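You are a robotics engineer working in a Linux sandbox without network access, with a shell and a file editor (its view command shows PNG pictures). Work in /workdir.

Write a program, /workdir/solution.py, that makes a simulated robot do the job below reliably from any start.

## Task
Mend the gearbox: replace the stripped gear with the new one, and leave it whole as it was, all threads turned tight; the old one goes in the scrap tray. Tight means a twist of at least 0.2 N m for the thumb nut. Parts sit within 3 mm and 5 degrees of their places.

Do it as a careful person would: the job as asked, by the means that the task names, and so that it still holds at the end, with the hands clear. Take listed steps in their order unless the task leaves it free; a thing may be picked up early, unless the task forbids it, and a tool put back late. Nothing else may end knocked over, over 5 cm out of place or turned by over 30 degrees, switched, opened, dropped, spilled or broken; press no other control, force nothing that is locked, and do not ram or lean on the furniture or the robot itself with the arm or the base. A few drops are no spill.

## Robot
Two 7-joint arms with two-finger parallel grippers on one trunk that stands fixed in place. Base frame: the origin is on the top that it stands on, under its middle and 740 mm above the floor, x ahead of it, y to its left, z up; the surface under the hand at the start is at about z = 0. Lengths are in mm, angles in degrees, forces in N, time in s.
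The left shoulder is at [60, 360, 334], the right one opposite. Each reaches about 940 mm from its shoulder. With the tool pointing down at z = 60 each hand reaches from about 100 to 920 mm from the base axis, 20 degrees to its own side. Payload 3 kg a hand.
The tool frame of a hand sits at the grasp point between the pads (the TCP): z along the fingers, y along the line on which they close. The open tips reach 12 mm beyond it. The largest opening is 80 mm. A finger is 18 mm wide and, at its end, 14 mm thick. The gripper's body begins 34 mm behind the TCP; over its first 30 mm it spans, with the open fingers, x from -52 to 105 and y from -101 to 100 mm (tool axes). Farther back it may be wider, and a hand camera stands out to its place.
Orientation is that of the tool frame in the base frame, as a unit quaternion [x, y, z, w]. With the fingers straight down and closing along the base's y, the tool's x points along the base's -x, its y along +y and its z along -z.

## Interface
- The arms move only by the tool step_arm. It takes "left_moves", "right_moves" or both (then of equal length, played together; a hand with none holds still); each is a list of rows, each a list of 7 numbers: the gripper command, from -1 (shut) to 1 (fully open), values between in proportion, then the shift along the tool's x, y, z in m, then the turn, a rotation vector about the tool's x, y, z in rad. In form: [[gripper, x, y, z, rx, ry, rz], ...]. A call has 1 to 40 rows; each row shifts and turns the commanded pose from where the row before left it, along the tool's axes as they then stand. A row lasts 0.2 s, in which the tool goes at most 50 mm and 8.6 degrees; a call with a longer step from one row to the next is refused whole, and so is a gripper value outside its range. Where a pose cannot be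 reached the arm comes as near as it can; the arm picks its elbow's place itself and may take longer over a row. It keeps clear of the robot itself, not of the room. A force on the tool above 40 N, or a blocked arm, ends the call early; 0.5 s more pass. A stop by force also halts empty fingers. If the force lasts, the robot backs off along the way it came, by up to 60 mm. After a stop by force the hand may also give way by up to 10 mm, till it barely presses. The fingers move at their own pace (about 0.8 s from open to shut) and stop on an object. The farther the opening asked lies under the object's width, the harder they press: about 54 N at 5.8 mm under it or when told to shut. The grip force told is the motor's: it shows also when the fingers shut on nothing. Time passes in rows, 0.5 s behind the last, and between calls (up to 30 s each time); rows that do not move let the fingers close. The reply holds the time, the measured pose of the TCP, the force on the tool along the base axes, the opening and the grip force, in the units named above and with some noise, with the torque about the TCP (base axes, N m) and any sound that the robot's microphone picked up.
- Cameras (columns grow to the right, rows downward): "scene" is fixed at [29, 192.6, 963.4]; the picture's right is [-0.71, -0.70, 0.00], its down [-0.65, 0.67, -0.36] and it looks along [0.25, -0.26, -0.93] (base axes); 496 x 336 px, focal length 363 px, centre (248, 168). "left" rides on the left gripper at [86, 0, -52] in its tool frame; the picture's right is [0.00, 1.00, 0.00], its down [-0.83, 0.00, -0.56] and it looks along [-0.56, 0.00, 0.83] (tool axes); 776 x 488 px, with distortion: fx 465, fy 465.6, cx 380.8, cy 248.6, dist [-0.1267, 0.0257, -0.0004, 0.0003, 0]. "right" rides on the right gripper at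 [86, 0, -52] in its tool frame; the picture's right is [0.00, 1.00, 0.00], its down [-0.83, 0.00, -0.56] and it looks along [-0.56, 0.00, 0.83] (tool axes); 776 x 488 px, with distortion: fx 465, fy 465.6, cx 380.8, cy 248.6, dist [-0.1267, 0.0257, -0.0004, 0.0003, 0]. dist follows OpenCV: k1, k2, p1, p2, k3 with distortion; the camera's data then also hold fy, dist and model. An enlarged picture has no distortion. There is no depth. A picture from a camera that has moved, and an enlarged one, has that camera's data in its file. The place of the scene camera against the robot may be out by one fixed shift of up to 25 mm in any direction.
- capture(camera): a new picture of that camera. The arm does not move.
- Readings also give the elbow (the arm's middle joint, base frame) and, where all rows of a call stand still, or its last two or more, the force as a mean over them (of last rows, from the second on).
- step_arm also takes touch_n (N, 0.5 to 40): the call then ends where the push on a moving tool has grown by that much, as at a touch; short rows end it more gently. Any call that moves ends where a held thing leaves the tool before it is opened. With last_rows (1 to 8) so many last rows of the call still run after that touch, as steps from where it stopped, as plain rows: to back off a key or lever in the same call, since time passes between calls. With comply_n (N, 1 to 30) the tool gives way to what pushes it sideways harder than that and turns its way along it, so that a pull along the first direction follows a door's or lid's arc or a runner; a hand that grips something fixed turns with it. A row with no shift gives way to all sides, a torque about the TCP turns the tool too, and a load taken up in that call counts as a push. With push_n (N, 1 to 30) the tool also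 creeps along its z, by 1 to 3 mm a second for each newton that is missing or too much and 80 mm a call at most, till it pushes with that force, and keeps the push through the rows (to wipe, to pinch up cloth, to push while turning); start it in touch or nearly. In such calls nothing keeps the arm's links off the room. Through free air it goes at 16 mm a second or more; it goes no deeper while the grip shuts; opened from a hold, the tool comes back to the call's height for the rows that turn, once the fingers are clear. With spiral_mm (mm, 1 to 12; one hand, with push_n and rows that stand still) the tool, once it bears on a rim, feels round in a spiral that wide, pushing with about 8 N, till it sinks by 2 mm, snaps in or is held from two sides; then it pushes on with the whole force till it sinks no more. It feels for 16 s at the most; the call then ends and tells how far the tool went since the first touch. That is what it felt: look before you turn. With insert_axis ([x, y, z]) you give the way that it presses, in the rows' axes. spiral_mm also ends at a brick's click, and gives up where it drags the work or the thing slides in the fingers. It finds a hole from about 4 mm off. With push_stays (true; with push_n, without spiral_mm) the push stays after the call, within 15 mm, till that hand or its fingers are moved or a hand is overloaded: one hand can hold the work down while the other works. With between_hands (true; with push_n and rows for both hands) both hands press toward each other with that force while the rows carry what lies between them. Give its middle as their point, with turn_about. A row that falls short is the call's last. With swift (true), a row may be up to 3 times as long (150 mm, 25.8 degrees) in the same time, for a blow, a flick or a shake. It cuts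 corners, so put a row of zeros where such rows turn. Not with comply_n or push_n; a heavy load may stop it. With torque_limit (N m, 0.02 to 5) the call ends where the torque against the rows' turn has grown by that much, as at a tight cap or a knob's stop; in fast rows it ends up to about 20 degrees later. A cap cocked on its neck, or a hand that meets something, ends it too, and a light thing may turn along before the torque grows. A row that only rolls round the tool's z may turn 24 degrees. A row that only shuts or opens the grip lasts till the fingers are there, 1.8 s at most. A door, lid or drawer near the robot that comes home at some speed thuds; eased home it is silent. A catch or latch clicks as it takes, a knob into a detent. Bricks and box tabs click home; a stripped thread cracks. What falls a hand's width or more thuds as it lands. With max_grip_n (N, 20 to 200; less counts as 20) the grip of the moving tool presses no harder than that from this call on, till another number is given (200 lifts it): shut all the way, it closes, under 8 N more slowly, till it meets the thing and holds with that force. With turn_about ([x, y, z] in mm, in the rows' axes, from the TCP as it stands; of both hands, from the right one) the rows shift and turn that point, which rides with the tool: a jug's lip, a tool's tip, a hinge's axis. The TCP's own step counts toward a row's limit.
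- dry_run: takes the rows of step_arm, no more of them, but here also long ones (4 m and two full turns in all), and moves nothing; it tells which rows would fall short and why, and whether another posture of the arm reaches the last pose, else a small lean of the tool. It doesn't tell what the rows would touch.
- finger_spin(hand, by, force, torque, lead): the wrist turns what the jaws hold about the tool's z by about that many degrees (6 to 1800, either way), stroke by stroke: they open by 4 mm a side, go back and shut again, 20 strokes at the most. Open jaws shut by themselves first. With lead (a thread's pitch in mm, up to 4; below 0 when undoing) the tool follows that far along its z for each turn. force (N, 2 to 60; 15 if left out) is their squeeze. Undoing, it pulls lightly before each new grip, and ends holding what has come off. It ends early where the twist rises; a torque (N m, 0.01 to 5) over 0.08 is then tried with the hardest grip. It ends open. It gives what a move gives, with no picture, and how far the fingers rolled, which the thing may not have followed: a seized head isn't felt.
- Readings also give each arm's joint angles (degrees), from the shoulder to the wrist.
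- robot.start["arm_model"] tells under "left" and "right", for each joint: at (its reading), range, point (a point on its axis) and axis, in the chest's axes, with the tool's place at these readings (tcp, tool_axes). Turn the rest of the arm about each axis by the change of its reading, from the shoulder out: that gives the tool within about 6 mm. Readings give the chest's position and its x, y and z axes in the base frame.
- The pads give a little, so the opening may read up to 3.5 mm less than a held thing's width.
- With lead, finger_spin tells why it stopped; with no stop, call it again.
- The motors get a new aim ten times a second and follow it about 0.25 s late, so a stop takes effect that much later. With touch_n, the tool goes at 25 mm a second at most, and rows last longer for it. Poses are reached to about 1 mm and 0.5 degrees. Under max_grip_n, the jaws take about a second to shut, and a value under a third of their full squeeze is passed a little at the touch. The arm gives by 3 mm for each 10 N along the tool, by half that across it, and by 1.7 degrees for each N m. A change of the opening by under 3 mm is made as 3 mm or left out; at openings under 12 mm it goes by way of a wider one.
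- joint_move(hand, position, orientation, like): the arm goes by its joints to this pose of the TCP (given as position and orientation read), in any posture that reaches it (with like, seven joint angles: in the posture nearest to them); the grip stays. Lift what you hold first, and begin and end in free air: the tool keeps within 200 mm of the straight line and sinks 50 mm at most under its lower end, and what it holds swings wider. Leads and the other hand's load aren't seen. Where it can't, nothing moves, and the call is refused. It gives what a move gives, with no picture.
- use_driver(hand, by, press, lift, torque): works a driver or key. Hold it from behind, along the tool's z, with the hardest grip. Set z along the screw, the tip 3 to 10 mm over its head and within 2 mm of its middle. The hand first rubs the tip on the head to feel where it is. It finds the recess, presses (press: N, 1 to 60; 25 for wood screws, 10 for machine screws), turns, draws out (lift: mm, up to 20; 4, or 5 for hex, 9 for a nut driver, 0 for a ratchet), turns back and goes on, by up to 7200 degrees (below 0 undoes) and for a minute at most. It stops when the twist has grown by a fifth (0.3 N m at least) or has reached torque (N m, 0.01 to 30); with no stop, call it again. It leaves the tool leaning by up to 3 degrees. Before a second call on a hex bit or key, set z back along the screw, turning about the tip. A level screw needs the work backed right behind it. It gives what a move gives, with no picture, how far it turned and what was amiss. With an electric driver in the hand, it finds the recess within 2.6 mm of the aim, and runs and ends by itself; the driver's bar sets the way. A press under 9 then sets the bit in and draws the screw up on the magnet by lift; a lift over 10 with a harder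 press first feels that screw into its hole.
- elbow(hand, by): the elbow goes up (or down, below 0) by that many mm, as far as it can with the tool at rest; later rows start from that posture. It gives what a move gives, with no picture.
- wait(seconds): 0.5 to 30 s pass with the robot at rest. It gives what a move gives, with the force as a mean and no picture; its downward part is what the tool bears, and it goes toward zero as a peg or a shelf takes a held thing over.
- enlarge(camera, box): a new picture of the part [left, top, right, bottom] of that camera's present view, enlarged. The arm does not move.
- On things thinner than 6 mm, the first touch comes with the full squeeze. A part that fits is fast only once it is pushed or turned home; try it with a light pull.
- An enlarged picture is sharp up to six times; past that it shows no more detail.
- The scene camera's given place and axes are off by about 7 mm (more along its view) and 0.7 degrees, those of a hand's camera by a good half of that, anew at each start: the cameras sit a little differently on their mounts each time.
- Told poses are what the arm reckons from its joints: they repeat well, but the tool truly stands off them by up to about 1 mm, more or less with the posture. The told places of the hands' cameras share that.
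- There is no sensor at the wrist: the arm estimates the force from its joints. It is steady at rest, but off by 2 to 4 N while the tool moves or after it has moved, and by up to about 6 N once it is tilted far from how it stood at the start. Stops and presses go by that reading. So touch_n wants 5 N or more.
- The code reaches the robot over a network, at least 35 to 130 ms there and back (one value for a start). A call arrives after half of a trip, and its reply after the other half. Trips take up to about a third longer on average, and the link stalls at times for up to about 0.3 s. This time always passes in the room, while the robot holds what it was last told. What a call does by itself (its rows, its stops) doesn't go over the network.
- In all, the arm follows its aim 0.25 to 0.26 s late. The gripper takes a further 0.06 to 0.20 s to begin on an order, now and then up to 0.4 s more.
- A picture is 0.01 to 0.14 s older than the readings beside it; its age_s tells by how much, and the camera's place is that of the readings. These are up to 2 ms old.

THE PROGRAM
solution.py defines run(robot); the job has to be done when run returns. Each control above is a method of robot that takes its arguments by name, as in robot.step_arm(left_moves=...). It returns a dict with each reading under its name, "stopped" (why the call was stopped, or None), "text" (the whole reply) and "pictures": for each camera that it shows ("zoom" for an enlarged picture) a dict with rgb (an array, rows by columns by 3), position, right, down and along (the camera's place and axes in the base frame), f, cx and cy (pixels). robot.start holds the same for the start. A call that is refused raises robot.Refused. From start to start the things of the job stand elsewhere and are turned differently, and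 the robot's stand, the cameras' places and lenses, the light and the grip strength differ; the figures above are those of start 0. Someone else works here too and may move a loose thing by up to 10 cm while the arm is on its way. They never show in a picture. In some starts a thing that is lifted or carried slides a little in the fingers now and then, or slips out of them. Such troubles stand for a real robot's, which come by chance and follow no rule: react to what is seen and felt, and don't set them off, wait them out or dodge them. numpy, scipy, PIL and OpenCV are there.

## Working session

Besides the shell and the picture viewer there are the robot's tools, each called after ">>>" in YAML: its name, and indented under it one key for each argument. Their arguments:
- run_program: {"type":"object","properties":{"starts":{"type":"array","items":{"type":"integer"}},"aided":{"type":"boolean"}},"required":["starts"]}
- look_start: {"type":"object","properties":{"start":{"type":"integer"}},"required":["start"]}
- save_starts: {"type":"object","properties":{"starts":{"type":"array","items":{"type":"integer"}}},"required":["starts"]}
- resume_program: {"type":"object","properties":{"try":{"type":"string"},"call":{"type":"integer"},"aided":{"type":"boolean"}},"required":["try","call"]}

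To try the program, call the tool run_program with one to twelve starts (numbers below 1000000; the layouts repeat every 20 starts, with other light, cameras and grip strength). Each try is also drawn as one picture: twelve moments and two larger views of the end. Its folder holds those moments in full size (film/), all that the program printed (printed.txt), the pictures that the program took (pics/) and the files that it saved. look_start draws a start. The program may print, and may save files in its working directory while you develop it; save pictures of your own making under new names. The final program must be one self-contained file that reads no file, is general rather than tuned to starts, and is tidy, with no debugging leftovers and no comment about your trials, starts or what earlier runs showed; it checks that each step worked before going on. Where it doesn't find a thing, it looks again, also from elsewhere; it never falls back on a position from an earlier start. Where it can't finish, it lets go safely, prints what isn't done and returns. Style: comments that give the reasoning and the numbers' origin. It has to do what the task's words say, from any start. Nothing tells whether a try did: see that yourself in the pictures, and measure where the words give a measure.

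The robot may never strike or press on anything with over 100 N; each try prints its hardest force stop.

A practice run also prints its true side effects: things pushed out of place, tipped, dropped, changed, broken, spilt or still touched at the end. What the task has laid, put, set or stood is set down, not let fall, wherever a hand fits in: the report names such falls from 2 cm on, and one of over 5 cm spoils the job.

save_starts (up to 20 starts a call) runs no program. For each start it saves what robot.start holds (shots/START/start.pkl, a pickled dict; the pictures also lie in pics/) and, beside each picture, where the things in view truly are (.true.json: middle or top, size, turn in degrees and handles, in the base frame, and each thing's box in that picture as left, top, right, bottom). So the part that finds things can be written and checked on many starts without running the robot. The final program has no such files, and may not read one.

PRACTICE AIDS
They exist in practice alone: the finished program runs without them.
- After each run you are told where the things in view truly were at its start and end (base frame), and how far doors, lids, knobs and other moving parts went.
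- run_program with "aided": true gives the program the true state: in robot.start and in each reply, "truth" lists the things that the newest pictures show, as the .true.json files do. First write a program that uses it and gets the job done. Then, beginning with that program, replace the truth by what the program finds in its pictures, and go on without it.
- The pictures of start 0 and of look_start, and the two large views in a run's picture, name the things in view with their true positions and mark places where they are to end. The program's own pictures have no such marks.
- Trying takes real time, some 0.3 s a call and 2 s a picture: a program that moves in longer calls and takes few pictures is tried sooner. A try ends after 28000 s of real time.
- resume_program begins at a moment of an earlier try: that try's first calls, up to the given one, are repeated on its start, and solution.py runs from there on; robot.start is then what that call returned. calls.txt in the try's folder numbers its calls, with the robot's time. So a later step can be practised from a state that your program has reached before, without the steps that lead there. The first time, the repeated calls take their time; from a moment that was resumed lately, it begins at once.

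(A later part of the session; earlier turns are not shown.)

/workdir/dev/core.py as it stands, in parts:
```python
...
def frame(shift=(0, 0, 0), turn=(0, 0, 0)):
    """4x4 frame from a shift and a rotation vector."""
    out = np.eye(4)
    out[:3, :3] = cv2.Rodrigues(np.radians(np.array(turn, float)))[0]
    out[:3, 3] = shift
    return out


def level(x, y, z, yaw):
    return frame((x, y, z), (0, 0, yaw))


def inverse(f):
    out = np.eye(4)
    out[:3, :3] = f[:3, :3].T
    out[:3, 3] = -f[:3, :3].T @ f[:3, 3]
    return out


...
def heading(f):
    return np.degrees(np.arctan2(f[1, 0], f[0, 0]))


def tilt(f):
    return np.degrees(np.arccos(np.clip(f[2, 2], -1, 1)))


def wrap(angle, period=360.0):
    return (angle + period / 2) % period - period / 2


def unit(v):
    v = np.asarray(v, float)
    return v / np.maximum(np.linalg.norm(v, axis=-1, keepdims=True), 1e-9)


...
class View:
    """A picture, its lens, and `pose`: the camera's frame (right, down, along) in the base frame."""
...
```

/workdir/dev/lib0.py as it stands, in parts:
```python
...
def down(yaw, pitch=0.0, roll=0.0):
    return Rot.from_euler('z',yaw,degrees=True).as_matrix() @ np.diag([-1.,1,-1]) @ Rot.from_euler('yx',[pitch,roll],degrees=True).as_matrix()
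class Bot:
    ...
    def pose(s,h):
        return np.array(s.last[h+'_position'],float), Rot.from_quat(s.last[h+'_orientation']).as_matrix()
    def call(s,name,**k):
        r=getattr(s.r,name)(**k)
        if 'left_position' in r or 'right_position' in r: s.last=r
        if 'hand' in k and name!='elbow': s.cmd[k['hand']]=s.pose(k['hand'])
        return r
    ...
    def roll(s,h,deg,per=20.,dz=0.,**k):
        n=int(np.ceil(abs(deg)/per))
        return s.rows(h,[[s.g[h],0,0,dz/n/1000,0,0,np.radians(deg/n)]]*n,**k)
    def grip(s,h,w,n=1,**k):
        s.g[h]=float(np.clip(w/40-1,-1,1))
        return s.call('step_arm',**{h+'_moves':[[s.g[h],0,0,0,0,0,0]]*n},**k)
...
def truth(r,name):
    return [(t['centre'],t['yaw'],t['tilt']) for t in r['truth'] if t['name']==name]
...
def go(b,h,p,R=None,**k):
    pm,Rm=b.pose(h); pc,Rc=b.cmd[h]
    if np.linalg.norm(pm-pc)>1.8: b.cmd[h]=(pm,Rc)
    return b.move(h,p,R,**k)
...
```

>>> resume_program:
  try: "012_start0"
  call: 388
  aided: true

```text
start 0: the program ran to its end; ended at 673 s after 92 calls; force stops 0; side effects: gb nut1 is still touched; picture: runs/013_start0/film.png
truly, at the start (base frame, mm): gearbox base middle [291.0, 16.0, 39.0], turned -97.0 degrees; red gear middle [298.0, 79.0, 44.0], turned -97.0 degrees; new gear middle [248.0, -216.0, 24.0], turned 51.0 degrees; blue gear middle [289.0, -1.0, 49.0], turned -97.0 degrees; green gear middle [284.0, -45.0, 49.0], turned -97.0 degrees; clear cover middle [291.0, 16.0, 70.0], turned -97.0 degrees; thumb nut middle [303.0, 118.0, 72.0], turned -97.0 degrees; thumb nut middle [279.0, -85.0, 72.0], turned -97.0 degrees; stripped gear middle [297.0, 39.0, 44.0], turned -97.0 degrees; scrap top [287.0, 300.0, 4.0], turned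 -101.0 degrees; gearbox leaflet middle [543.0, 17.0, 133.0], turned -89.0 degrees; scrap tray middle [287.0, 300.0, 14.0], turned -101.0 degrees; gear board middle [285.0, -222.0, 12.0], turned -55.0 degrees
truly, at the end (base frame, mm): gearbox base middle [294.0, 21.0, 39.0], turned -98.0 degrees; red gear middle [302.0, 83.0, 44.0], turned -69.0 degrees; clear cover middle [294.0, 20.0, 70.0], turned -98.0 degrees; thumb nut middle [307.0, 122.0, 72.0], turned 103.0 degrees; stripped gear middle [289.0, 299.0, 19.0], turned -78.0 degrees; scrap top [287.0, 300.0, 4.0], turned -101.0 degrees; scrap tray middle [287.0, 300.0, 14.0], turned -101.0 degrees; gearbox leaflet middle [543.0, 17.0, 133.0], turned -89.0 degrees
0.2 -0.6] yaw=129.9 z=[-0.05 -0.1 ] F=[0.0, 2.5, -0.7] T=0.09 w=24.1 g=26.5 j=[ 85  26 -21 128  19  29 -80] stops so far: 1, the hardest at 40 N
more t=665.2 p=[306.8 121.4  77.2] e=[-0.1  0.2 -0.6] yaw=126.3 z=[-0.05 -0.1 ] F=[-2.3, 0.9, 1.1] T=0.27 w=24.1 g=27.2 j=[ 86  26 -22 128  20  29 -77] stops so far: 1, the hardest at 40 N
[('gearbox base', [([294.0, 21.0, 39.0], -98.0, 0)]), ('thumb nut', [([307.0, 122.0, 72.0], 104.0, 0)])]
more t=666.4 p=[306.5 121.7  77.2] e=[-0.4  0.5 -0.6] yaw=122.0 z=[-0.06 -0.1 ] F=[-1.5, 1.9, 0.4] T=0.2 w=24.1 g=27.4 j=[ 87  26 -22 128  20  29 -73] stops so far: 1, the hardest at 40 N
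[('gearbox base', [([294.0, 21.0, 39.0], -98.0, 0)]), ('thumb nut', [([307.0, 122.0, 72.0], 104.0, 0)])]
more t=667.5 p=[306.7 121.5  77.1] e=[-0.2  0.3 -0.7] yaw=117.9 z=[-0.06 -0.1 ] F=[-1.5, 1.2, -0.6] T=0.17 w=24.1 g=27.5 j=[ 87  26 -23 128  21  29 -70] stops so far: 1, the hardest at 40 N
[('gearbox base', [([294.0, 21.0, 39.0], -98.0, 0)]), ('thumb nut', [([307.0, 122.0, 72.0], 104.0, 0)])]
more t=668.6 p=[306.7 121.4  77.1] e=[-0.2  0.2 -0.7] yaw=113.9 z=[-0.16 -0.03] F=[-0.6, 2.4, -0.1] T=0.09 w=24.1 g=25.8 j=[ 88  27 -23 128  21  29 -66] stops so far: 1, the hardest at 40 N
[('gearbox base', [([294.0, 21.0, 39.0], -98.0, 0)]), ('thumb nut', [([307.0, 122.0, 72.0], 104.0, 0)])]
more t=669.8 p=[306.5 121.7  77.1] e=[-0.4  0.5 -0.7] yaw=109.8 z=[-0.03  0.16] F=[0.3, 2.3, -0.7] T=0.09 w=23.8 g=25.2 j=[ 88  27 -24 128  22  29 -62] stops so far: 1, the hardest at 40 N
[('gearbox base', [([294.0, 21.0, 39.0], -98.0, 0)]), ('thumb nut', [([307.0, 122.0, 72.0], 104.0, 0)])]
more t=670.9 p=[306.6 121.4  77.1] e=[-0.3  0.2 -0.7] yaw=105.8 z=[-0.09  0.07] F=[-1.6, -0.1, -0.2] T=0.02 w=23.4 g=23.2 j=[ 89  27 -24 128  23  29 -59] stops so far: 1, the hardest at 40 N
[('gearbox base', [([294.0, 21.0, 39.0], -98.0, 0)]), ('thumb nut', [([307.0, 122.0, 72.0], 104.0, 0)])]
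more t=672.0 p=[306.5 121.4  77.1] e=[-0.4  0.2 -0.7] yaw=102.3 z=[-0.02  0.16] F=[-2.0, 1.0, -0.1] T=0.33 w=23.4 g=22.7 j=[ 90  27 -25 128  23  29 -56] stops so far: 1, the hardest at 40 N
[('gearbox base', [([294.0, 21.0, 39.0], -98.0, 0)]), ('thumb nut', [([307.0, 122.0, 72.0], 104.0, 0)])]
more t=673.2 p=[306.5 121.5  77.1] e=[-0.4  0.3 -0.7] yaw=98.4 z=[-0.09  0.07] F=[-1.8, 0.7, 0.6] T=0.36 w=23.8 g=24.9 j=[ 92  27 -27 128  25  30 -53] stops so far: 1, the hardest at 40 N
[('gearbox base', [([294.0, 21.0, 39.0], -98.0, 0)]), ('thumb nut', [([307.0, 122.0, 72.0], 103.0, 0)])]
```

```bash
cd /workdir; sed -e 's/stops so far: 1, the hardest at 40 N//; s/j=\[[^]]*\]//' runs/013_start0/printed.txt | cut -c1-300
```

```text
turn t=569.1 p=[307.2 120.9  82.2] e=[ 0.3  -0.3  -0.18] yaw=-20.5 z=[ 0.09 -0.13] F=[-2.9, 0.4, 0.4] T=0.02 w=23.4 g=21.6  
[('gearbox base', [([294.0, 20.0, 39.0], -98.0, 0)]), ('thumb nut', [([308.0, 121.0, 75.0], 158.0, 0)])]
turn t=577.4 p=[306.7 120.9  81.6] e=[-0.2  -0.3  -0.37] yaw=-20.3 z=[-0.13 -0.09] F=[-1.8, 1.3, -0.7] T=0.18 w=23.4 g=23.4  
[('gearbox base', [([294.0, 20.0, 39.0], -98.0, 0)]), ('thumb nut', [([308.0, 121.0, 75.0], 14.0, 0)])]
turn t=584.8 p=[306.9 120.8  81.2] e=[ 0.   -0.4  -0.35] yaw=-20.5 z=[ 0.11 -0.02] F=[-2.6, -1.8, 3.1] T=0.02 w=23.4 g=23.6  
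[('gearbox base', [([294.0, 20.0, 39.0], -98.0, 0)]), ('thumb nut', [([308.0, 121.0, 74.0], -130.0, 0)])]
turn t=592.7 p=[306.9 121.   80.6] e=[ 0.   -0.2  -0.53] yaw=-20.0 z=[0. 0.] F=[-1.9, 1.2, 0.0] T=0.11 w=23.4 g=24.0  
[('gearbox base', [([294.0, 20.0, 39.0], -98.0, 0)]), ('thumb nut', [([308.0, 121.0, 74.0], 88.0, 0)])]
turn t=600.6 p=[307.3 120.9  79.7] e=[ 0.4  -0.3  -1.02] yaw=-20.4 z=[-0.13 -0.09] F=[-3.1, 0.0, -0.3] T=0.12 w=23.4 g=26.1  
[('gearbox base', [([294.0, 20.0, 39.0], -98.0, 0)]), ('thumb nut', [([308.0, 121.0, 73.0], -57.0, 0)])]
turn t=608.0 p=[307.4 120.7  79. ] e=[ 0.5 -0.5 -1.3] yaw=-20.2 z=[-0.23  0.04] F=[-1.2, 1.0, 0.2] T=0.1 w=23.4 g=24.2  
[('gearbox base', [([294.0, 20.0, 39.0], -98.0, 0)]), ('thumb nut', [([308.0, 121.0, 73.0], 159.0, 0)])]
turn t=615.6 p=[307.2 120.9  78.4] e=[ 0.3  -0.3  -1.48] yaw=-20.6 z=[-0.11  0.02] F=[-2.9, -1.0, 4.4] T=-0.02 w=23.4 g=20.9  
[('gearbox base', [([294.0, 20.0, 39.0], -98.0, 0)]), ('thumb nut', [([308.0, 121.0, 73.0], 15.0, 0)])]
turn t=623.1 p=[306.8 120.8  80.3] e=[-0.1  -0.4   0.83] yaw=-20.4 z=[-0.13 -0.09] F=[0.0, -0.4, -0.1] T=0.05 w=23.4 g=20.3  
[('gearbox base', [([293.0, 20.0, 39.0], -98.0, 0)]), ('thumb nut', [([307.0, 121.0, 72.0], -129.0, 0)])]
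turn t=631.1 p=[306.6 120.8  79.6] e=[-0.3  -0.4   0.55] yaw=-20.3 z=[-0.02 -0.11] F=[-2.4, -2.9, 0.8] T=0.16 w=24.1 g=27.0  
[('gearbox base', [([294.0, 20.0, 39.0], -98.0, 0)]), ('thumb nut', [([307.0, 121.0, 72.0], 105.0, 0)])]
turn t=639.7 p=[306.7 121.   79.1] e=[-0.2  -0.2   0.47] yaw=-20.1 z=[-0.02 -0.11] F=[-1.7, -0.9, 2.6] T=0.15 w=24.1 g=24.9  
[('gearbox base', [([294.0, 20.0, 39.0], -98.0, 0)]), ('thumb nut', [([307.0, 121.0, 72.0], 105.0, 0)])]
turn t=648.3 p=[306.7 121.4  78.2] e=[-0.2   0.2  -0.02] yaw=-20.2 z=[ 0.09 -0.13] F=[-1.8, 0.2, 1.3] T=0.22 w=24.5 g=25.0  
[('gearbox base', [([293.0, 20.0, 39.0], -98.0, 0)]), ('thumb nut', [([307.0, 122.0, 72.0], 104.0, 0)])]
turn t=656.7 p=[306.9 121.8  77.4] e=[ 0.   0.6 -0.4] yaw=-19.9 z=[ 0.09 -0.13] F=[-2.0, 0.9, 0.3] T=0.13 w=24.5 g=24.8  
[('gearbox base', [([294.0, 21.0, 39.0], -98.0, 0)]), ('thumb nut', [([308.0, 122.0, 72.0], 104.0, 0)])]
wait t=664.2 p=[306.9 121.4  77.2] e=[ 0.   0.2 -0.6] yaw=129.9 z=[-0.05 -0.1 ] F=[0.0, 2.5, -0.7] T=0.09 w=24.1 g=26.5  
more t=665.2 p=[306.8 121.4  77.2] e=[-0.1  0.2 -0.6] yaw=126.3 z=[-0.05 -0.1 ] F=[-2.3, 0.9, 1.1] T=0.27 w=24.1 g=27.2  
[('gearbox base', [([294.0, 21.0, 39.0], -98.0, 0)]), ('thumb nut', [([307.0, 122.0, 72.0], 104.0, 0)])]
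more t=666.4 p=[306.5 121.7  77.2] e=[-0.4  0.5 -0.6] yaw=122.0 z=[-0.06 -0.1 ] F=[-1.5, 1.9, 0.4] T=0.2 w=24.1 g=27.4  
[('gearbox base', [([294.0, 21.0, 39.0], -98.0, 0)]), ('thumb nut', [([307.0, 122.0, 72.0], 104.0, 0)])]
more t=667.5 p=[306.7 121.5  77.1] e=[-0.2  0.3 -0.7] yaw=117.9 z=[-0.06 -0.1 ] F=[-1.5, 1.2, -0.6] T=0.17 w=24.1 g=27.5  
[('gearbox base', [([294.0, 21.0, 39.0], -98.0, 0)]), ('thumb nut', [([307.0, 122.0, 72.0], 104.0, 0)])]
more t=668.6 p=[306.7 121.4  77.1] e=[-0.2  0.2 -0.7] yaw=113.9 z=[-0.16 -0.03] F=[-0.6, 2.4, -0.1] T=0.09 w=24.1 g=25.8  
[('gearbox base', [([294.0, 21.0, 39.0], -98.0, 0)]), ('thumb nut', [([307.0, 122.0, 72.0], 104.0, 0)])]
more t=669.8 p=[306.5 121.7  77.1] e=[-0.4  0.5 -0.7] yaw=109.8 z=[-0.03  0.16] F=[0.3, 2.3, -0.7] T=0.09 w=23.8 g=25.2  
[('gearbox base', [([294.0, 21.0, 39.0], -98.0, 0)]), ('thumb nut', [([307.0, 122.0, 72.0], 104.0, 0)])]
more t=670.9 p=[306.6 121.4  77.1] e=[-0.3  0.2 -0.7] yaw=105.8 z=[-0.09  0.07] F=[-1.6, -0.1, -0.2] T=0.02 w=23.4 g=23.2  
[('gearbox base', [([294.0, 21.0, 39.0], -98.0, 0)]), ('thumb nut', [([307.0, 122.0, 72.0], 104.0, 0)])]
more t=672.0 p=[306.5 121.4  77.1] e=[-0.4  0.2 -0.7] yaw=102.3 z=[-0.02  0.16] F=[-2.0, 1.0, -0.1] T=0.33 w=23.4 g=22.7  
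[('gearbox base', [([294.0, 21.0, 39.0], -98.0, 0)]), ('thumb nut', [([307.0, 122.0, 72.0], 104.0, 0)])]
more t=673.2 p=[306.5 121.5  77.1] e=[-0.4  0.3 -0.7] yaw=98.4 z=[-0.09  0.07] F=[-1.8, 0.7, 0.6] T=0.36 w=23.8 g=24.9  
[('gearbox base', [([294.0, 21.0, 39.0], -98.0, 0)]), ('thumb nut', [([307.0, 122.0, 72.0], 103.0, 0)])]
```

```bash
cd /workdir && tail -1 runs/013_start0/calls.txt && cat > dev/e1.py <<'E'
def T(b,h,*names):
    r=b.call('capture',camera=h)
    return [(n,truth(r,n)) for n in names]
def run(robot):
    b=Bot(robot); h='right'; b.g[h]=-.5
    s=np.array([306.9,121.2]); z=79.5
    def trial(w,g,lim,per=4):
        b.grip(h,32); go(b,h,[*s,z],down(100)); b.roll(h,4,per=4)
        if w<30: b.grip(h,w,max_grip_n=g)
        t0=b.last[h+'_wrist_torque'][2]
        r=b.roll(h,40,per=per,torque_limit=lim); 
        R=b.pose(h)[1]; yaw=np.degrees(np.arctan2(-R[0,1],R[1,1]))
        print(w,g,lim,per,'turned %.1f'%(96-yaw),bool(r['stopped']),'T',t0,r[h+'_wrist_torque'][2],'g',r[h+'_grasp_force'],r[h+'_width'],[l for l in r['text'].split('\n') if 'sound' in l or 'heard' in l],T(b,h,'gearbox base','thumb nut') if w<30 else '')
    for lim in (.15,.2,.3): trial(32,25,lim)
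    for lim in (.2,.3,.4): trial(20,25,lim)
    for lim in (.2,.3,.4,.5,.6,.8): trial(0,200,lim)
    b.grip(h,32); go(b,h,[*s,z],down(60))
    r=b.call('finger_spin',hand=h,by=180,force=20,torque=0.4,lead=1); print(r['text']); print(T(b,h,'gearbox base','thumb nut'))
E
cat dev/lib0.py dev/e1.py > solution.py
```

```text
480 673.3 s capture
```

>>> resume_program:
  try: "013_start0"
  call: 480
  aided: true

```text
start 0: the program ran to its end; ended at 768 s after 70 calls; force stops 0; side effects: none; picture: runs/014_start0/film.png
truly, at the start (base frame, mm): gearbox base middle [291.0, 16.0, 39.0], turned -97.0 degrees; red gear middle [298.0, 79.0, 44.0], turned -97.0 degrees; new gear middle [248.0, -216.0, 24.0], turned 51.0 degrees; blue gear middle [289.0, -1.0, 49.0], turned -97.0 degrees; green gear middle [284.0, -45.0, 49.0], turned -97.0 degrees; clear cover middle [291.0, 16.0, 70.0], turned -97.0 degrees; thumb nut middle [303.0, 118.0, 72.0], turned -97.0 degrees; thumb nut middle [279.0, -85.0, 72.0], turned -97.0 degrees; stripped gear middle [297.0, 39.0, 44.0], turned -97.0 degrees; scrap top [287.0, 300.0, 4.0], turned -101.0 degrees; gearbox leaflet middle [543.0, 17.0, 133.0], turned -89.0 degrees; scrap tray middle [287.0, 300.0, 14.0], turned -101.0 degrees; gear board middle [285.0, -222.0, 12.0], turned -55.0 degrees
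truly, at the end (base frame, mm): gearbox base middle [294.0, 21.0, 39.0], turned -98.0 degrees; red gear middle [303.0, 83.0, 44.0], turned -69.0 degrees; clear cover middle [294.0, 20.0, 70.0], turned -98.0 degrees; thumb nut middle [308.0, 122.0, 72.0], turned 90.0 degrees; thumb nut middle [190.0, -110.0, 7.0], turned -67.0 degrees; stripped gear middle [289.0, 299.0, 19.0], turned -78.0 degrees; scrap top [287.0, 300.0, 4.0], turned -101.0 degrees; scrap tray middle [287.0, 300.0, 14.0], turned -101.0 degrees; gearbox leaflet middle [543.0, 17.0, 133.0], turned -89.0 degrees
2 4 turned 40.8 False T 0.1 0.11 g 0.0 31.8 [] 
32 25 0.3 4 turned 40.7 False T 0.23 0.14 g 0.1 31.8 [] 
20 25 0.2 4 turned 1.1 True T 0.06 0.15 g 26.4 23.8 [] [('gearbox base', [([294.0, 21.0, 39.0], -98.0, 0)]), ('thumb nut', [([308.0, 122.0, 72.0], 103.0, 0)])]
20 25 0.3 4 turned 29.6 True T 0.03 0.01 g 24.4 23.4 [] [('gearbox base', [([294.0, 21.0, 39.0], -98.0, 0)]), ('thumb nut', [([307.0, 122.0, 72.0], 103.0, 0)])]
20 25 0.4 4 turned 30.5 True T 0.1 -0.03 g 24.4 23.4 [] [('gearbox base', [([294.0, 21.0, 39.0], -98.0, 0)]), ('thumb nut', [([307.0, 122.0, 72.0], 103.0, 0)])]
0 200 0.2 4 turned 0.5 True T 0.04 0.41 g 54.2 23.1 [] [('gearbox base', [([294.0, 21.0, 39.0], -98.0, 0)]), ('thumb nut', [([307.0, 122.0, 72.0], 100.0, 0)])]
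0 200 0.3 4 turned 1.8 True T 0.22 -0.02 g 53.9 23.1 [] [('gearbox base', [([294.0, 21.0, 39.0], -98.0, 0)]), ('thumb nut', [([308.0, 122.0, 72.0], 95.0, 0)])]
0 200 0.4 4 turned 2.4 True T 0.02 -0.08 g 54.1 23.1 [] [('gearbox base', [([294.0, 21.0, 39.0], -98.0, 0)]), ('thumb nut', [([308.0, 122.0, 72.0], 94.0, 0)])]
0 200 0.5 4 turned 4.5 True T 0.0 0.05 g 53.8 23.1 [] [('gearbox base', [([294.0, 21.0, 39.0], -98.0, 0)]), ('thumb nut', [([308.0, 122.0, 72.0], 93.0, 0)])]
0 200 0.6 4 turned 7.1 True T -0.09 0.01 g 53.8 23.1 [] [('gearbox base', [([294.0, 21.0, 39.0], -98.0, 0)]), ('thumb nut', [([308.0, 122.0, 72.0], 91.0, 0)])]
0 200 0.8 4 turned 39.8 False T -0.01 0.07 g 54.4 23.1 [] [('gearbox base', [([294.0, 21.0, 39.0], -98.0, 0)]), ('thumb nut', [([308.0, 122.0, 72.0], 90.0, 0)])]
time_s: 768.3
left_position: [349.5, 449.3, 302.0]
left_orientation: [0.0, 1.0, 0.001, 0.001]
left_ft_force: [0.3, 0.9, -0.3]
left_mean force: [0.29, 0.85, -0.27]
left_wrist_torque: [0.04, -0.01, 0.09]
left_width: 40.2
left_grasp_force: 0.1
left_joint angles: [8.0, -48.4, -24.5, 161.9, -20.1, 65.1, -0.1]
left_elbow: [-119.9, 420.0, 599.9]
right_position: [306.8, 121.7, 79.5]
right_orientation: [-0.498, 0.867, 0.002, 0.003]
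right_ft_force: [-2.2, -0.1, 0.6]
right_mean force: [-2.54, 0.18, 0.59]
right_wrist_torque: [0.05, 0.05, 0.15]
right_width: 37.8
right_grasp_force: 0.0
right_joint angles: [78.6, 24.7, -14.5, 128.8, 13.0, 27.5, -6.1]
right_elbow: [121.3, -164.0, 588.0]
chest position: [0.0, -0.0, 334.0]
chest axes: [[1.0, 0.0, 0.0], [0.0, 1.0, 0.0], [0.0, 0.0, 1.0]]
stops so far: 1, the hardest at 40 N
fingers rolled: 180.0
strokes: 3
[('gearbox base', [([294.0, 21.0, 39.0], -98.0, 0)]), ('thumb nut', [([308.0, 122.0, 72.0], 90.0, 0)])]
```

```bash
cd /workdir; sed -e 's/stops so far: 1, the hardest at 40 N//; s/j=\[[^]]*\]//' runs/014_start0/printed.txt | cut -c1-400
```

```text
32 25 0.15 4 turned 40.5 False T 0.14 0.17 g 0.1 31.8 [] 
32 25 0.2 4 turned 40.8 False T 0.1 0.11 g 0.0 31.8 [] 
32 25 0.3 4 turned 40.7 False T 0.23 0.14 g 0.1 31.8 [] 
20 25 0.2 4 turned 1.1 True T 0.06 0.15 g 26.4 23.8 [] [('gearbox base', [([294.0, 21.0, 39.0], -98.0, 0)]), ('thumb nut', [([308.0, 122.0, 72.0], 103.0, 0)])]
20 25 0.3 4 turned 29.6 True T 0.03 0.01 g 24.4 23.4 [] [('gearbox base', [([294.0, 21.0, 39.0], -98.0, 0)]), ('thumb nut', [([307.0, 122.0, 72.0], 103.0, 0)])]
20 25 0.4 4 turned 30.5 True T 0.1 -0.03 g 24.4 23.4 [] [('gearbox base', [([294.0, 21.0, 39.0], -98.0, 0)]), ('thumb nut', [([307.0, 122.0, 72.0], 103.0, 0)])]
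0 200 0.2 4 turned 0.5 True T 0.04 0.41 g 54.2 23.1 [] [('gearbox base', [([294.0, 21.0, 39.0], -98.0, 0)]), ('thumb nut', [([307.0, 122.0, 72.0], 100.0, 0)])]
0 200 0.3 4 turned 1.8 True T 0.22 -0.02 g 53.9 23.1 [] [('gearbox base', [([294.0, 21.0, 39.0], -98.0, 0)]), ('thumb nut', [([308.0, 122.0, 72.0], 95.0, 0)])]
0 200 0.4 4 turned 2.4 True T 0.02 -0.08 g 54.1 23.1 [] [('gearbox base', [([294.0, 21.0, 39.0], -98.0, 0)]), ('thumb nut', [([308.0, 122.0, 72.0], 94.0, 0)])]
0 200 0.5 4 turned 4.5 True T 0.0 0.05 g 53.8 23.1 [] [('gearbox base', [([294.0, 21.0, 39.0], -98.0, 0)]), ('thumb nut', [([308.0, 122.0, 72.0], 93.0, 0)])]
0 200 0.6 4 turned 7.1 True T -0.09 0.01 g 53.8 23.1 [] [('gearbox base', [([294.0, 21.0, 39.0], -98.0, 0)]), ('thumb nut', [([308.0, 122.0, 72.0], 91.0, 0)])]
0 200 0.8 4 turned 39.8 False T -0.01 0.07 g 54.4 23.1 [] [('gearbox base', [([294.0, 21.0, 39.0], -98.0, 0)]), ('thumb nut', [([308.0, 122.0, 72.0], 90.0, 0)])]
time_s: 768.3
left_position: [349.5, 449.3, 302.0]
left_orientation: [0.0, 1.0, 0.001, 0.001]
left_ft_force: [0.3, 0.9, -0.3]
left_mean force: [0.29, 0.85, -0.27]
left_wrist_torque: [0.04, -0.01, 0.09]
left_width: 40.2
left_grasp_force: 0.1
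left_joint angles: [8.0, -48.4, -24.5, 161.9, -20.1, 65.1, -0.1]
left_elbow: [-119.9, 420.0, 599.9]
right_position: [306.8, 121.7, 79.5]
right_orientation: [-0.498, 0.867, 0.002, 0.003]
right_ft_force: [-2.2, -0.1, 0.6]
right_mean force: [-2.54, 0.18, 0.59]
right_wrist_torque: [0.05, 0.05, 0.15]
right_width: 37.8
right_grasp_force: 0.0
right_joint angles: [78.6, 24.7, -14.5, 128.8, 13.0, 27.5, -6.1]
right_elbow: [121.3, -164.0, 588.0]
chest position: [0.0, -0.0, 334.0]
chest axes: [[1.0, 0.0, 0.0], [0.0, 1.0, 0.0], [0.0, 0.0, 1.0]]

fingers rolled: 180.0
strokes: 3
[('gearbox base', [([294.0, 21.0, 39.0], -98.0, 0)]), ('thumb nut', [([308.0, 122.0, 72.0], 90.0, 0)])]
```

```bash
cd /workdir
cat > dev/arm.py <<'E'


# ---------------------------------------------------------------- the arms

class Trouble(Exception):
    """A step went wrong in a way that looking again and repeating it may mend."""


FLIP = np.diag([-1.0, 1, -1, 1])  # a hand's pose here is its tool frame with z up: level when pointing down


def lean(pose):
    """Split a pose's rotation into the least turn that tips the vertical onto its z, and a yaw before it."""
    swing = unit(np.cross([0, 0, 1], pose[:3, 2])) * tilt(pose)
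    return swing, heading(frame(turn=-swing) @ pose)


def leaning(position, swing, yaw):
    return frame(position, swing) @ level(0, 0, 0, yaw)


class Arm:
    def __init__(self, robot, side):
        self.robot, self.side = robot, side
        self.sign = 1 if side == 'left' else -1
        self.shoulder = np.array([60.0, 360.0 * self.sign])
        self.read(robot.start)
        self.opening = self.width
        self.mount = inverse(self.pose) @ View(robot.start['pictures'][side]).told
        self.calibrated = False

    def read(self, reply):
        tool = np.eye(4)
        tool[:3, :3] = Rotation.from_quat(reply[self.side + '_orientation']).as_matrix()
        tool[:3, 3] = reply[self.side + '_position']
        self.pose, self.width = tool @ FLIP, reply[self.side + '_width']
        self.force = np.array(reply[self.side + '_ft_force'])

    def distance(self, point):
        return np.linalg.norm(np.asarray(point)[..., :2] - self.shoulder, axis=-1)

    def easy_yaw(self, point):
        """The yaw at which the last joint stands in the middle of its range (-209 to 119 degrees)."""
        d = np.asarray(point)[..., :2] - self.shoulder
        return np.degrees(np.arctan2(d[..., 1], d[..., 0])) - 45 * self.sign

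    def row(self, shift=(0, 0, 0), turn=(0, 0, 0)):
        flip = np.diag(FLIP)[:3]
        return [min(self.opening / 40 - 1, 1.0), *(flip * shift / 1000).tolist(), *np.radians(flip * turn).tolist()]

    def play(self, rows, **options):
        """Run rows; returns why they were stopped, or None."""
        for first in range(0, len(rows), 40):
            reply = self.robot.step_arm(**{self.side + '_moves': rows[first:first + 40]}, **options)
            self.read(reply)
            if reply['stopped']:
                return reply['stopped']

    def path(self, start, goal, step):
        """Rows along a straight line, bent out where it would pass too near the shoulder. The yaw
        takes the way that keeps the last joint off its stops."""
        ends = []
        for pose in (start, goal):
            swing, yaw = lean(pose)
            easy = self.easy_yaw(pose[:3, 3])
            ends.append(np.r_[pose[:3, 3], swing, easy + wrap(yaw - easy)])
        change = ends[1] - ends[0]
        nearest = min(self.distance(ends[0]), self.distance(ends[1]), 360)
        count = 1 + int(max(np.linalg.norm(change[:3]) / step, (np.linalg.norm(change[3:6]) + abs(change[6])) / 8.4))
        rows = []
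        for way in ends[0] + np.arange(1, count + 1)[:, None] / count * change:
            way[:2] = self.shoulder + unit(way[:2] - self.shoulder) * max(self.distance(way), nearest)
            pose = leaning(way[:3], way[3:6], way[6])
            rows.append(self.row(*np.split(numbers(inverse(start) @ pose), 2)))
            start = pose
        return rows

    def move(self, *goals, step=40.0, settle=0, **options):
        """Through the goals, reckoned from the measured pose, so each move makes up for the last one's error."""
        rows = [row for a, b in zip((self.pose, *goals), goals) for row in self.path(a, b, step)]
        return self.play(rows + [self.row()] * settle, **options)

    def grip(self, opening, **options):
        self.opening = opening
        return self.play([self.row()], **options)

    def look(self):
        view = View(self.robot.capture(camera=self.side)['pictures'][self.side])
        view.hand, view.pose = self.pose, self.pose @ self.mount
        return view
E
python - <<'E'
s=open('/workdir/dev/core.py').read()
s=s.replace('''def level(x, y, z, yaw):''','''def numbers(f):
    """The shift and rotation vector of a frame, as six numbers."""
    return np.r_[f[:3, 3], Rotation.from_matrix(f[:3, :3]).as_rotvec(degrees=True)]


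def level(x, y, z, yaw):''')
open('/workdir/dev/core.py','w').write(s)
E
cat > dev/e2.py <<'E'
import pickle
def snap(a,tag):
    r=a.robot.capture(camera=a.side); pic=r['pictures'][a.side]
    pickle.dump(dict(pic=pic,side=a.side,pose=a.pose,width=a.width,truth=r.get('truth')),open(f'x_{tag}.pkl','wb'))
    cv2.imwrite(f'x_{tag}.png',pic['rgb'][:,:,::-1])
    return {t['name']:t for t in r['truth']}
def run(robot):
    L,R=Arm(robot,'left'),Arm(robot,'right')
    for a in (L,R):
        print(a.move(frame((0,0,100))@a.pose))
    for a in (R,L):
        print(a.move(level(400,400*a.sign,600,-20*a.sign)),a.pose[:3,3])
    T={}
    print(L.move(leaning((400,0,470),(0,30,0),0),settle=2),L.pose[:3,3]); T.update(snap(L,'high'))
    print(L.move(leaning((350,-250,300),(0,34,0),0),settle=2),L.pose[:3,3]); T.update(snap(L,'mid'))
    if 'new gear' in T:
        c=T['new gear']['centre']
        L.move(level(c[0],c[1],130,-60),settle=2); snap(L,'new')
    c=np.array(T['gearbox base']['centre']); c[2]=50
    L.move(frame((0,0,80))@L.pose)
    for a in (L,R):
        away=np.r_[unit(c[:2]-a.shoulder),0]; side=np.cross([0,0,1],away); e=a.easy_yaw(c)
        k=np.clip((520-a.distance(c))/10,-10,20)
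        for i,(sw,dy) in enumerate([(side*k,-100),(side*k+away*12,-30),(side*k-away*12,40),(side*k,110)][::a.sign]):
            P=leaning(c,sw,e+dy)@frame((0,0,130))
            if i==0: a.move(frame((0,0,100))@P)
            print(a.side,i,a.move(P,settle=2),np.round(numbers(inverse(P)@a.pose),1)); snap(a,f'{a.side}{i}')
        if a is L: a.move(frame((0,0,150))@a.pose,level(400,400*a.sign,600,-20*a.sign))
E
cat dev/core.py dev/arm.py dev/e2.py > solution.py
```

```text
(no output)
```

>>> run_program:
  starts: [1,2,6,13]
  aided: true

```text
start 1: the program ran to its end; ended at 49 s after 30 calls; force stops 2, the hardest at 40 N; side effects: none; picture: runs/015_start1/film.png
truly, at the start (base frame, mm): gearbox base middle [285.0, 112.0, 39.0], turned -119.0 degrees; red gear middle [315.0, 167.0, 44.0], turned -119.0 degrees; new gear middle [301.0, -129.0, 24.0], turned 167.0 degrees; blue gear middle [276.0, 97.0, 49.0], turned -119.0 degrees; green gear middle [255.0, 57.0, 49.0], turned -119.0 degrees; clear cover middle [285.0, 112.0, 70.0], turned -119.0 degrees; thumb nut middle [334.0, 201.0, 72.0], turned -119.0 degrees; thumb nut middle [235.0, 22.0, 72.0], turned -119.0 degrees; stripped gear middle [298.0, 130.0, 44.0], turned -119.0 degrees; scrap top [284.0, 372.0, 4.0], turned -90.0 degrees; gearbox leaflet middle [544.0, 120.0, 133.0], turned -91.0 degrees; scrap tray middle [284.0, 372.0, 14.0], turned -90.0 degrees; gear board middle [318.0, -80.0, 12.0], turned -90.0 degrees
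truly, at the end (base frame, mm): gearbox base middle [285.0, 112.0, 39.0], turned -119.0 degrees; red gear middle [315.0, 167.0, 44.0], turned -119.0 degrees; new gear middle [301.0, -129.0, 24.0], turned 167.0 degrees; blue gear middle [276.0, 97.0, 49.0], turned -119.0 degrees; green gear middle [255.0, 57.0, 49.0], turned -119.0 degrees; clear cover middle [285.0, 112.0, 70.0], turned -119.0 degrees; thumb nut middle [334.0, 201.0, 72.0], turned -119.0 degrees; thumb nut middle [235.0, 22.0, 72.0], turned -119.0 degrees; stripped gear middle [298.0, 130.0, 44.0], turned -119.0 degrees; scrap top [284.0, 372.0, 4.0], turned -90.0 degrees; gear board middle [318.0, -80.0, 12.0], turned -90.0 degrees; gearbox leaflet middle [544.0, 120.0, 133.0], turned -91.0 degrees; scrap tray middle [284.0, 372.0, 14.0], turned -90.0 degrees
stopped in row 3 (left hand): the arm was blocked (hand on something outside); the commanded pose is now the measured one
None
stopped in row 3 (right hand): the force on the tool passed its limit at 40 N (the readings are from after the stop); the commanded pose is now the measured one [548.6 -39.5 453.2]
stopped in row 2 (left hand): the arm was blocked (hand on something outside); the commanded pose is now the measured one [432.1 478.7 448. ]
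stopped in row 2 (left hand): the arm was blocked; the commanded pose is now the measured one [432.1 474.9 448.2]
None [384.1  49.3 362.6]
left 0 None [ 0.1 -0.4 -0.1  0.1 -0.1  0.2]
left 1 None [-0.6  0.  -0.1  0.2  0.1 -0.1]
left 2 None [ 0.4 -0.2 -0.4  0.1  0.1  0.2]
left 3 None [ 0.4  0.4  0.1 -0.1 -0.1 -0.3]
right 0 None [-0.2  1.   0.5 -0.1  0.1 -0.3]
right 1 None [ 0.1 -0.6 -0.3  0.2  0.   0.1]
right 2 None [ 0.1  0.3  0.4 -0.  -0.   0.3]
right 3 None [ 0.2 -0.5 -0.3 -0.1 -0.1 -0.6]

start 2: the program ran to its end; ended at 44 s after 30 calls; force stops 1, the hardest at 40 N; side effects: none; picture: runs/015_start2/film.png
truly, at the start (base frame, mm): gearbox base middle [316.0, 56.0, 39.0], turned -116.0 degrees; red gear middle [344.0, 113.0, 44.0], turned -116.0 degrees; new gear middle [224.0, -170.0, 23.0], turned -14.0 degrees; blue gear middle [308.0, 41.0, 49.0], turned -116.0 degrees; green gear middle [288.0, 1.0, 49.0], turned -116.0 degrees; clear cover middle [316.0, 56.0, 70.0], turned -116.0 degrees; thumb nut middle [361.0, 148.0, 72.0], turned -116.0 degrees; thumb nut middle [271.0, -35.0, 72.0], turned -116.0 degrees; stripped gear middle [329.0, 76.0, 44.0], turned -116.0 degrees; scrap top [273.0, 289.0, 4.0], turned -62.0 degrees; gearbox leaflet middle [526.0, 41.0, 133.0], turned -88.0 degrees; scrap tray middle [273.0, 289.0, 14.0], turned -62.0 degrees; gear board middle [218.0, -227.0, 12.0], turned -107.0 degrees
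truly, at the end (base frame, mm): gearbox base middle [316.0, 56.0, 39.0], turned -116.0 degrees; red gear middle [344.0, 113.0, 44.0], turned -116.0 degrees; new gear middle [224.0, -170.0, 23.0], turned -14.0 degrees; blue gear middle [308.0, 41.0, 49.0], turned -116.0 degrees; green gear middle [288.0, 1.0, 49.0], turned -116.0 degrees; clear cover middle [316.0, 56.0, 70.0], turned -116.0 degrees; thumb nut middle [361.0, 148.0, 72.0], turned -116.0 degrees; thumb nut middle [271.0, -35.0, 72.0], turned -116.0 degrees; stripped gear middle [329.0, 76.0, 44.0], turned -116.0 degrees; scrap top [273.0, 289.0, 4.0], turned -62.0 degrees; gearbox leaflet middle [526.0, 41.0, 133.0], turned -88.0 degrees; scrap tray middle [273.0, 289.0, 14.0], turned -62.0 degrees; gear board middle [218.0, -227.0, 12.0], turned -107.0 degrees
None
None
stopped in row 2 (right hand): the arm was blocked (hand on something outside); the commanded pose is now the measured one [ 465.  -136.5  449.9]
stopped in row 4 (left hand): the arm was blocked; the commanded pose is now the measured one [526.7 386.5 453.6]
stopped in row 3 (left hand): the force on the tool passed its limit at 40 N (the readings are from after the stop); the commanded pose is now the measured one [518.3 362.1 452.8]
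stopped in row 11 (right hand): the arm was blocked; the commanded pose is now the measured one [433.2  52.1 372.7]
left 0 None [-0.5  0.1  0.9  0.3  0.  -0.3]
left 1 None [ 0.4  0.3  0.2 -0.3  0.4  0.5]
left 2 None [-0.   0.2 -0.7  0.3 -0.1 -0.5]
left 3 None [ 0.3 -0.3 -0.1  0.2  0.2  0.4]
right 0 None [  5.2  18.1 110.   -0.6   0.3 -10. ]
right 1 None [-64.7   6.5 101.9  -6.  -11.5  60.1]
right 2 None [ -1.6  30.3  86.   -4.7   9.9 104.3]
right 3 None [  6.9 -16.   77.5   2.9  -1.8 154.7]

start 6: the program ran to its end; ended at 54 s after 30 calls; force stops 0; side effects: none; picture: runs/015_start6/film.png
truly, at the start (base frame, mm): gearbox base middle [193.0, -118.0, 39.0], turned -60.0 degrees; red gear middle [161.0, -64.0, 44.0], turned -60.0 degrees; new gear middle [348.0, -356.0, 24.0], turned 68.0 degrees; blue gear middle [201.0, -133.0, 49.0], turned -60.0 degrees; green gear middle [224.0, -172.0, 49.0], turned -60.0 degrees; clear cover middle [193.0, -118.0, 70.0], turned -60.0 degrees; thumb nut middle [142.0, -30.0, 72.0], turned -60.0 degrees; thumb nut middle [244.0, -206.0, 72.0], turned -60.0 degrees; stripped gear middle [184.0, -97.0, 44.0], turned -60.0 degrees; scrap top [292.0, 165.0, 4.0], turned -115.0 degrees; gearbox leaflet middle [579.0, -122.0, 133.0], turned -91.0 degrees; gear board middle [333.0, -328.0, 12.0], turned -82.0 degrees
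truly, at the end (base frame, mm): gearbox base middle [193.0, -118.0, 39.0], turned -60.0 degrees; red gear middle [161.0, -64.0, 44.0], turned -60.0 degrees; new gear middle [348.0, -356.0, 24.0], turned 68.0 degrees; blue gear middle [201.0, -133.0, 49.0], turned -60.0 degrees; green gear middle [224.0, -172.0, 49.0], turned -60.0 degrees; clear cover middle [193.0, -118.0, 70.0], turned -60.0 degrees; thumb nut middle [142.0, -30.0, 72.0], turned -60.0 degrees; thumb nut middle [244.0, -206.0, 72.0], turned -60.0 degrees; stripped gear middle [184.0, -97.0, 44.0], turned -60.0 degrees; scrap tray middle [292.0, 165.0, 14.0], turned -115.0 degrees; gear board middle [333.0, -328.0, 12.0], turned -82.0 degrees; gearbox leaflet middle [579.0, -122.0, 133.0], turned -91.0 degrees
stopped in row 3 (left hand): the arm was blocked (hand on something outside); the commanded pose is now the measured one
None
None [ 399.7 -399.9  599.7]
stopped in row 5 (left hand): the arm was blocked; the commanded pose is now the measured one [519.9  47.9 448.7]
stopped in row 2 (left hand): the arm was blocked (hand on something outside); the commanded pose is now the measured one [510.1  42.9 449.7]
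None [ 350.3 -249.   298.7]
left 0 None [ 0.8 -0.3  0.1 -0.  -0.3  0. ]
left 1 None [-0.3  0.1 -0.7  0.  -0.1  0.1]
left 2 None [ 1.1 -0.4  0.5  0.3  0.  -0.1]
left 3 None [ 0.7  0.7 -0.2  0.   0.1 -0.1]
right 0 None [ 0.2  0.   0.1  0.2  0.1 -0.5]
right 1 None [-0.5  0.5 -0.4  0.  -0.2  0.3]
right 2 None [ 0.5 -0.7  0.1  0.1  0.2 -0.1]
right 3 None [-0.3  0.2  0.6  0.3 -0.1 -0. ]

start 13: the program ran to its end; ended at 50 s after 30 calls; force stops 3, the hardest at 40 N; side effects: none; picture: runs/015_start13/film.png
truly, at the start (base frame, mm): gearbox base middle [410.0, 38.0, 39.0], turned -99.0 degrees; red gear middle [420.0, 101.0, 44.0], turned -99.0 degrees; new gear middle [306.0, -244.0, 24.0], turned 21.0 degrees; blue gear middle [407.0, 22.0, 49.0], turned -99.0 degrees; green gear middle [400.0, -23.0, 49.0], turned -99.0 degrees; clear cover middle [410.0, 38.0, 70.0], turned -99.0 degrees; thumb nut middle [426.0, 139.0, 72.0], turned -99.0 degrees; thumb nut middle [394.0, -62.0, 72.0], turned -99.0 degrees; stripped gear middle [416.0, 61.0, 44.0], turned -99.0 degrees; scrap top [291.0, 282.0, 4.0], turned -114.0 degrees; gearbox leaflet middle [610.0, -35.0, 133.0], turned -85.0 degrees; gear board middle [348.0, -223.0, 12.0], turned -109.0 degrees; scrap tray middle [291.0, 282.0, 14.0], turned -114.0 degrees
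truly, at the end (base frame, mm): gearbox base middle [410.0, 38.0, 39.0], turned -99.0 degrees; red gear middle [420.0, 101.0, 44.0], turned -99.0 degrees; new gear middle [306.0, -244.0, 24.0], turned 21.0 degrees; blue gear middle [407.0, 22.0, 49.0], turned -99.0 degrees; green gear middle [400.0, -23.0, 49.0], turned -99.0 degrees; clear cover middle [410.0, 38.0, 70.0], turned -99.0 degrees; thumb nut middle [426.0, 139.0, 72.0], turned -99.0 degrees; thumb nut middle [394.0, -62.0, 72.0], turned -99.0 degrees; stripped gear middle [416.0, 61.0, 44.0], turned -99.0 degrees; scrap top [291.0, 282.0, 4.0], turned -114.0 degrees; gearbox leaflet middle [610.0, -35.0, 133.0], turned -85.0 degrees; gear board middle [348.0, -223.0, 12.0], turned -109.0 degrees; scrap tray middle [291.0, 282.0, 14.0], turned -114.0 degrees
None
None
stopped in row 4 (right hand): the force on the tool passed its limit at 40 N (the readings are from after the stop); the commanded pose is now the measured one [ 533.7 -198.2  441.4]
stopped in row 5 (left hand): the force on the tool passed its limit at 40 N (the readings are from after the stop); the commanded pose is now the measured one [514.9 378.  444.7]
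stopped in row 3 (left hand): the force on the tool passed its limit at 40 N (the readings are from after the stop); the commanded pose is now the measured one [505.5 348.9 443.3]
None [401.8 -59.6 345.7]
left 0 None [0.3 0.6 0.4 0.  0.1 0. ]
left 1 None [-0.3  0.8  0.1  0.  -0.2  0.1]
left 2 None [-0.3  0.1  0.1  0.2  0.   0. ]
left 3 None [ 0.4 -0.6  0.2  0.2 -0.   0.1]
right 0 None [-0.7  0.4 -0.1 -0.2  0.3  0.2]
right 1 None [-0.5  0.3  0.2  0.1  0.  -0.3]
right 2 None [ 0.3  0.2 -0.4 -0.1  0.  -0.1]
right 3 None [ 0.5 -0.1  0.7  0.   0.   0.3]
```

```bash
cd /workdir; ls -la --time-style=full-iso runs | tail -5; for d in $(ls -d runs/* | tail -4); do echo $d; cat $d/printed.txt; done
```

```text
drwxr-xr-x  4 agent agent 4096 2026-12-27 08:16:07.215342935 +0000 014_start0
drwxr-xr-x  4 agent agent 4096 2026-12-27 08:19:51.199352382 +0000 015_start1
drwxr-xr-x  4 agent agent 4096 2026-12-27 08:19:49.679352318 +0000 015_start13
drwxr-xr-x  4 agent agent 4096 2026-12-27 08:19:50.143352337 +0000 015_start2
drwxr-xr-x  4 agent agent 4096 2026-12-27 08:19:50.607352357 +0000 015_start6
runs/015_start1
stopped in row 3 (left hand): the arm was blocked (hand on something outside); the commanded pose is now the measured one
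None
stopped in row 3 (right hand): the force on the tool passed its limit at 40 N (the readings are from after the stop); the commanded pose is now the measured one [548.6 -39.5 453.2]
stopped in row 2 (left hand): the arm was blocked (hand on something outside); the commanded pose is now the measured one [432.1 478.7 448. ]
stopped in row 2 (left hand): the arm was blocked; the commanded pose is now the measured one [432.1 474.9 448.2]
None [384.1  49.3 362.6]
left 0 None [ 0.1 -0.4 -0.1  0.1 -0.1  0.2]
left 1 None [-0.6  0.  -0.1  0.2  0.1 -0.1]
left 2 None [ 0.4 -0.2 -0.4  0.1  0.1  0.2]
left 3 None [ 0.4  0.4  0.1 -0.1 -0.1 -0.3]
right 0 None [-0.2  1.   0.5 -0.1  0.1 -0.3]
right 1 None [ 0.1 -0.6 -0.3  0.2  0.   0.1]
right 2 None [ 0.1  0.3  0.4 -0.  -0.   0.3]
right 3 None [ 0.2 -0.5 -0.3 -0.1 -0.1 -0.6]
runs/015_start13
None
None
stopped in row 4 (right hand): the force on the tool passed its limit at 40 N (the readings are from after the stop); the commanded pose is now the measured one [ 533.7 -198.2  441.4]
stopped in row 5 (left hand): the force on the tool passed its limit at 40 N (the readings are from after the stop); the commanded pose is now the measured one [514.9 378.  444.7]
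stopped in row 3 (left hand): the force on the tool passed its limit at 40 N (the readings are from after the stop); the commanded pose is now the measured one [505.5 348.9 443.3]
None [401.8 -59.6 345.7]
left 0 None [0.3 0.6 0.4 0.  0.1 0. ]
left 1 None [-0.3  0.8  0.1  0.  -0.2  0.1]
left 2 None [-0.3  0.1  0.1  0.2  0.   0. ]
left 3 None [ 0.4 -0.6  0.2  0.2 -0.   0.1]
right 0 None [-0.7  0.4 -0.1 -0.2  0.3  0.2]
right 1 None [-0.5  0.3  0.2  0.1  0.  -0.3]
right 2 None [ 0.3  0.2 -0.4 -0.1  0.  -0.1]
right 3 None [ 0.5 -0.1  0.7  0.   0.   0.3]
runs/015_start2
None
None
stopped in row 2 (right hand): the arm was blocked (hand on something outside); the commanded pose is now the measured one [ 465.  -136.5  449.9]
stopped in row 4 (left hand): the arm was blocked; the commanded pose is now the measured one [526.7 386.5 453.6]
stopped in row 3 (left hand): the force on the tool passed its limit at 40 N (the readings are from after the stop); the commanded pose is now the measured one [518.3 362.1 452.8]
stopped in row 11 (right hand): the arm was blocked; the commanded pose is now the measured one [433.2  52.1 372.7]
left 0 None [-0.5  0.1  0.9  0.3  0.  -0.3]
left 1 None [ 0.4  0.3  0.2 -0.3  0.4  0.5]
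left 2 None [-0.   0.2 -0.7  0.3 -0.1 -0.5]
left 3 None [ 0.3 -0.3 -0.1  0.2  0.2  0.4]
right 0 None [  5.2  18.1 110.   -0.6   0.3 -10. ]
right 1 None [-64.7   6.5 101.9  -6.  -11.5  60.1]
right 2 None [ -1.6  30.3  86.   -4.7   9.9 104.3]
right 3 None [  6.9 -16.   77.5   2.9  -1.8 154.7]
runs/015_start6
stopped in row 3 (left hand): the arm was blocked (hand on something outside); the commanded pose is now the measured one
None
None [ 399.7 -399.9  599.7]
stopped in row 5 (left hand): the arm was blocked; the commanded pose is now the measured one [519.9  47.9 448.7]
stopped in row 2 (left hand): the arm was blocked (hand on something outside); the commanded pose is now the measured one [510.1  42.9 449.7]
None [ 350.3 -249.   298.7]
left 0 None [ 0.8 -0.3  0.1 -0.  -0.3  0. ]
left 1 None [-0.3  0.1 -0.7  0.  -0.1  0.1]
left 2 None [ 1.1 -0.4  0.5  0.3  0.  -0.1]
left 3 None [ 0.7  0.7 -0.2  0.   0.1 -0.1]
right 0 None [ 0.2  0.   0.1  0.2  0.1 -0.5]
right 1 None [-0.5  0.5 -0.4  0.  -0.2  0.3]
right 2 None [ 0.5 -0.7  0.1  0.1  0.2 -0.1]
right 3 None [-0.3  0.2  0.6  0.3 -0.1 -0. ]
```

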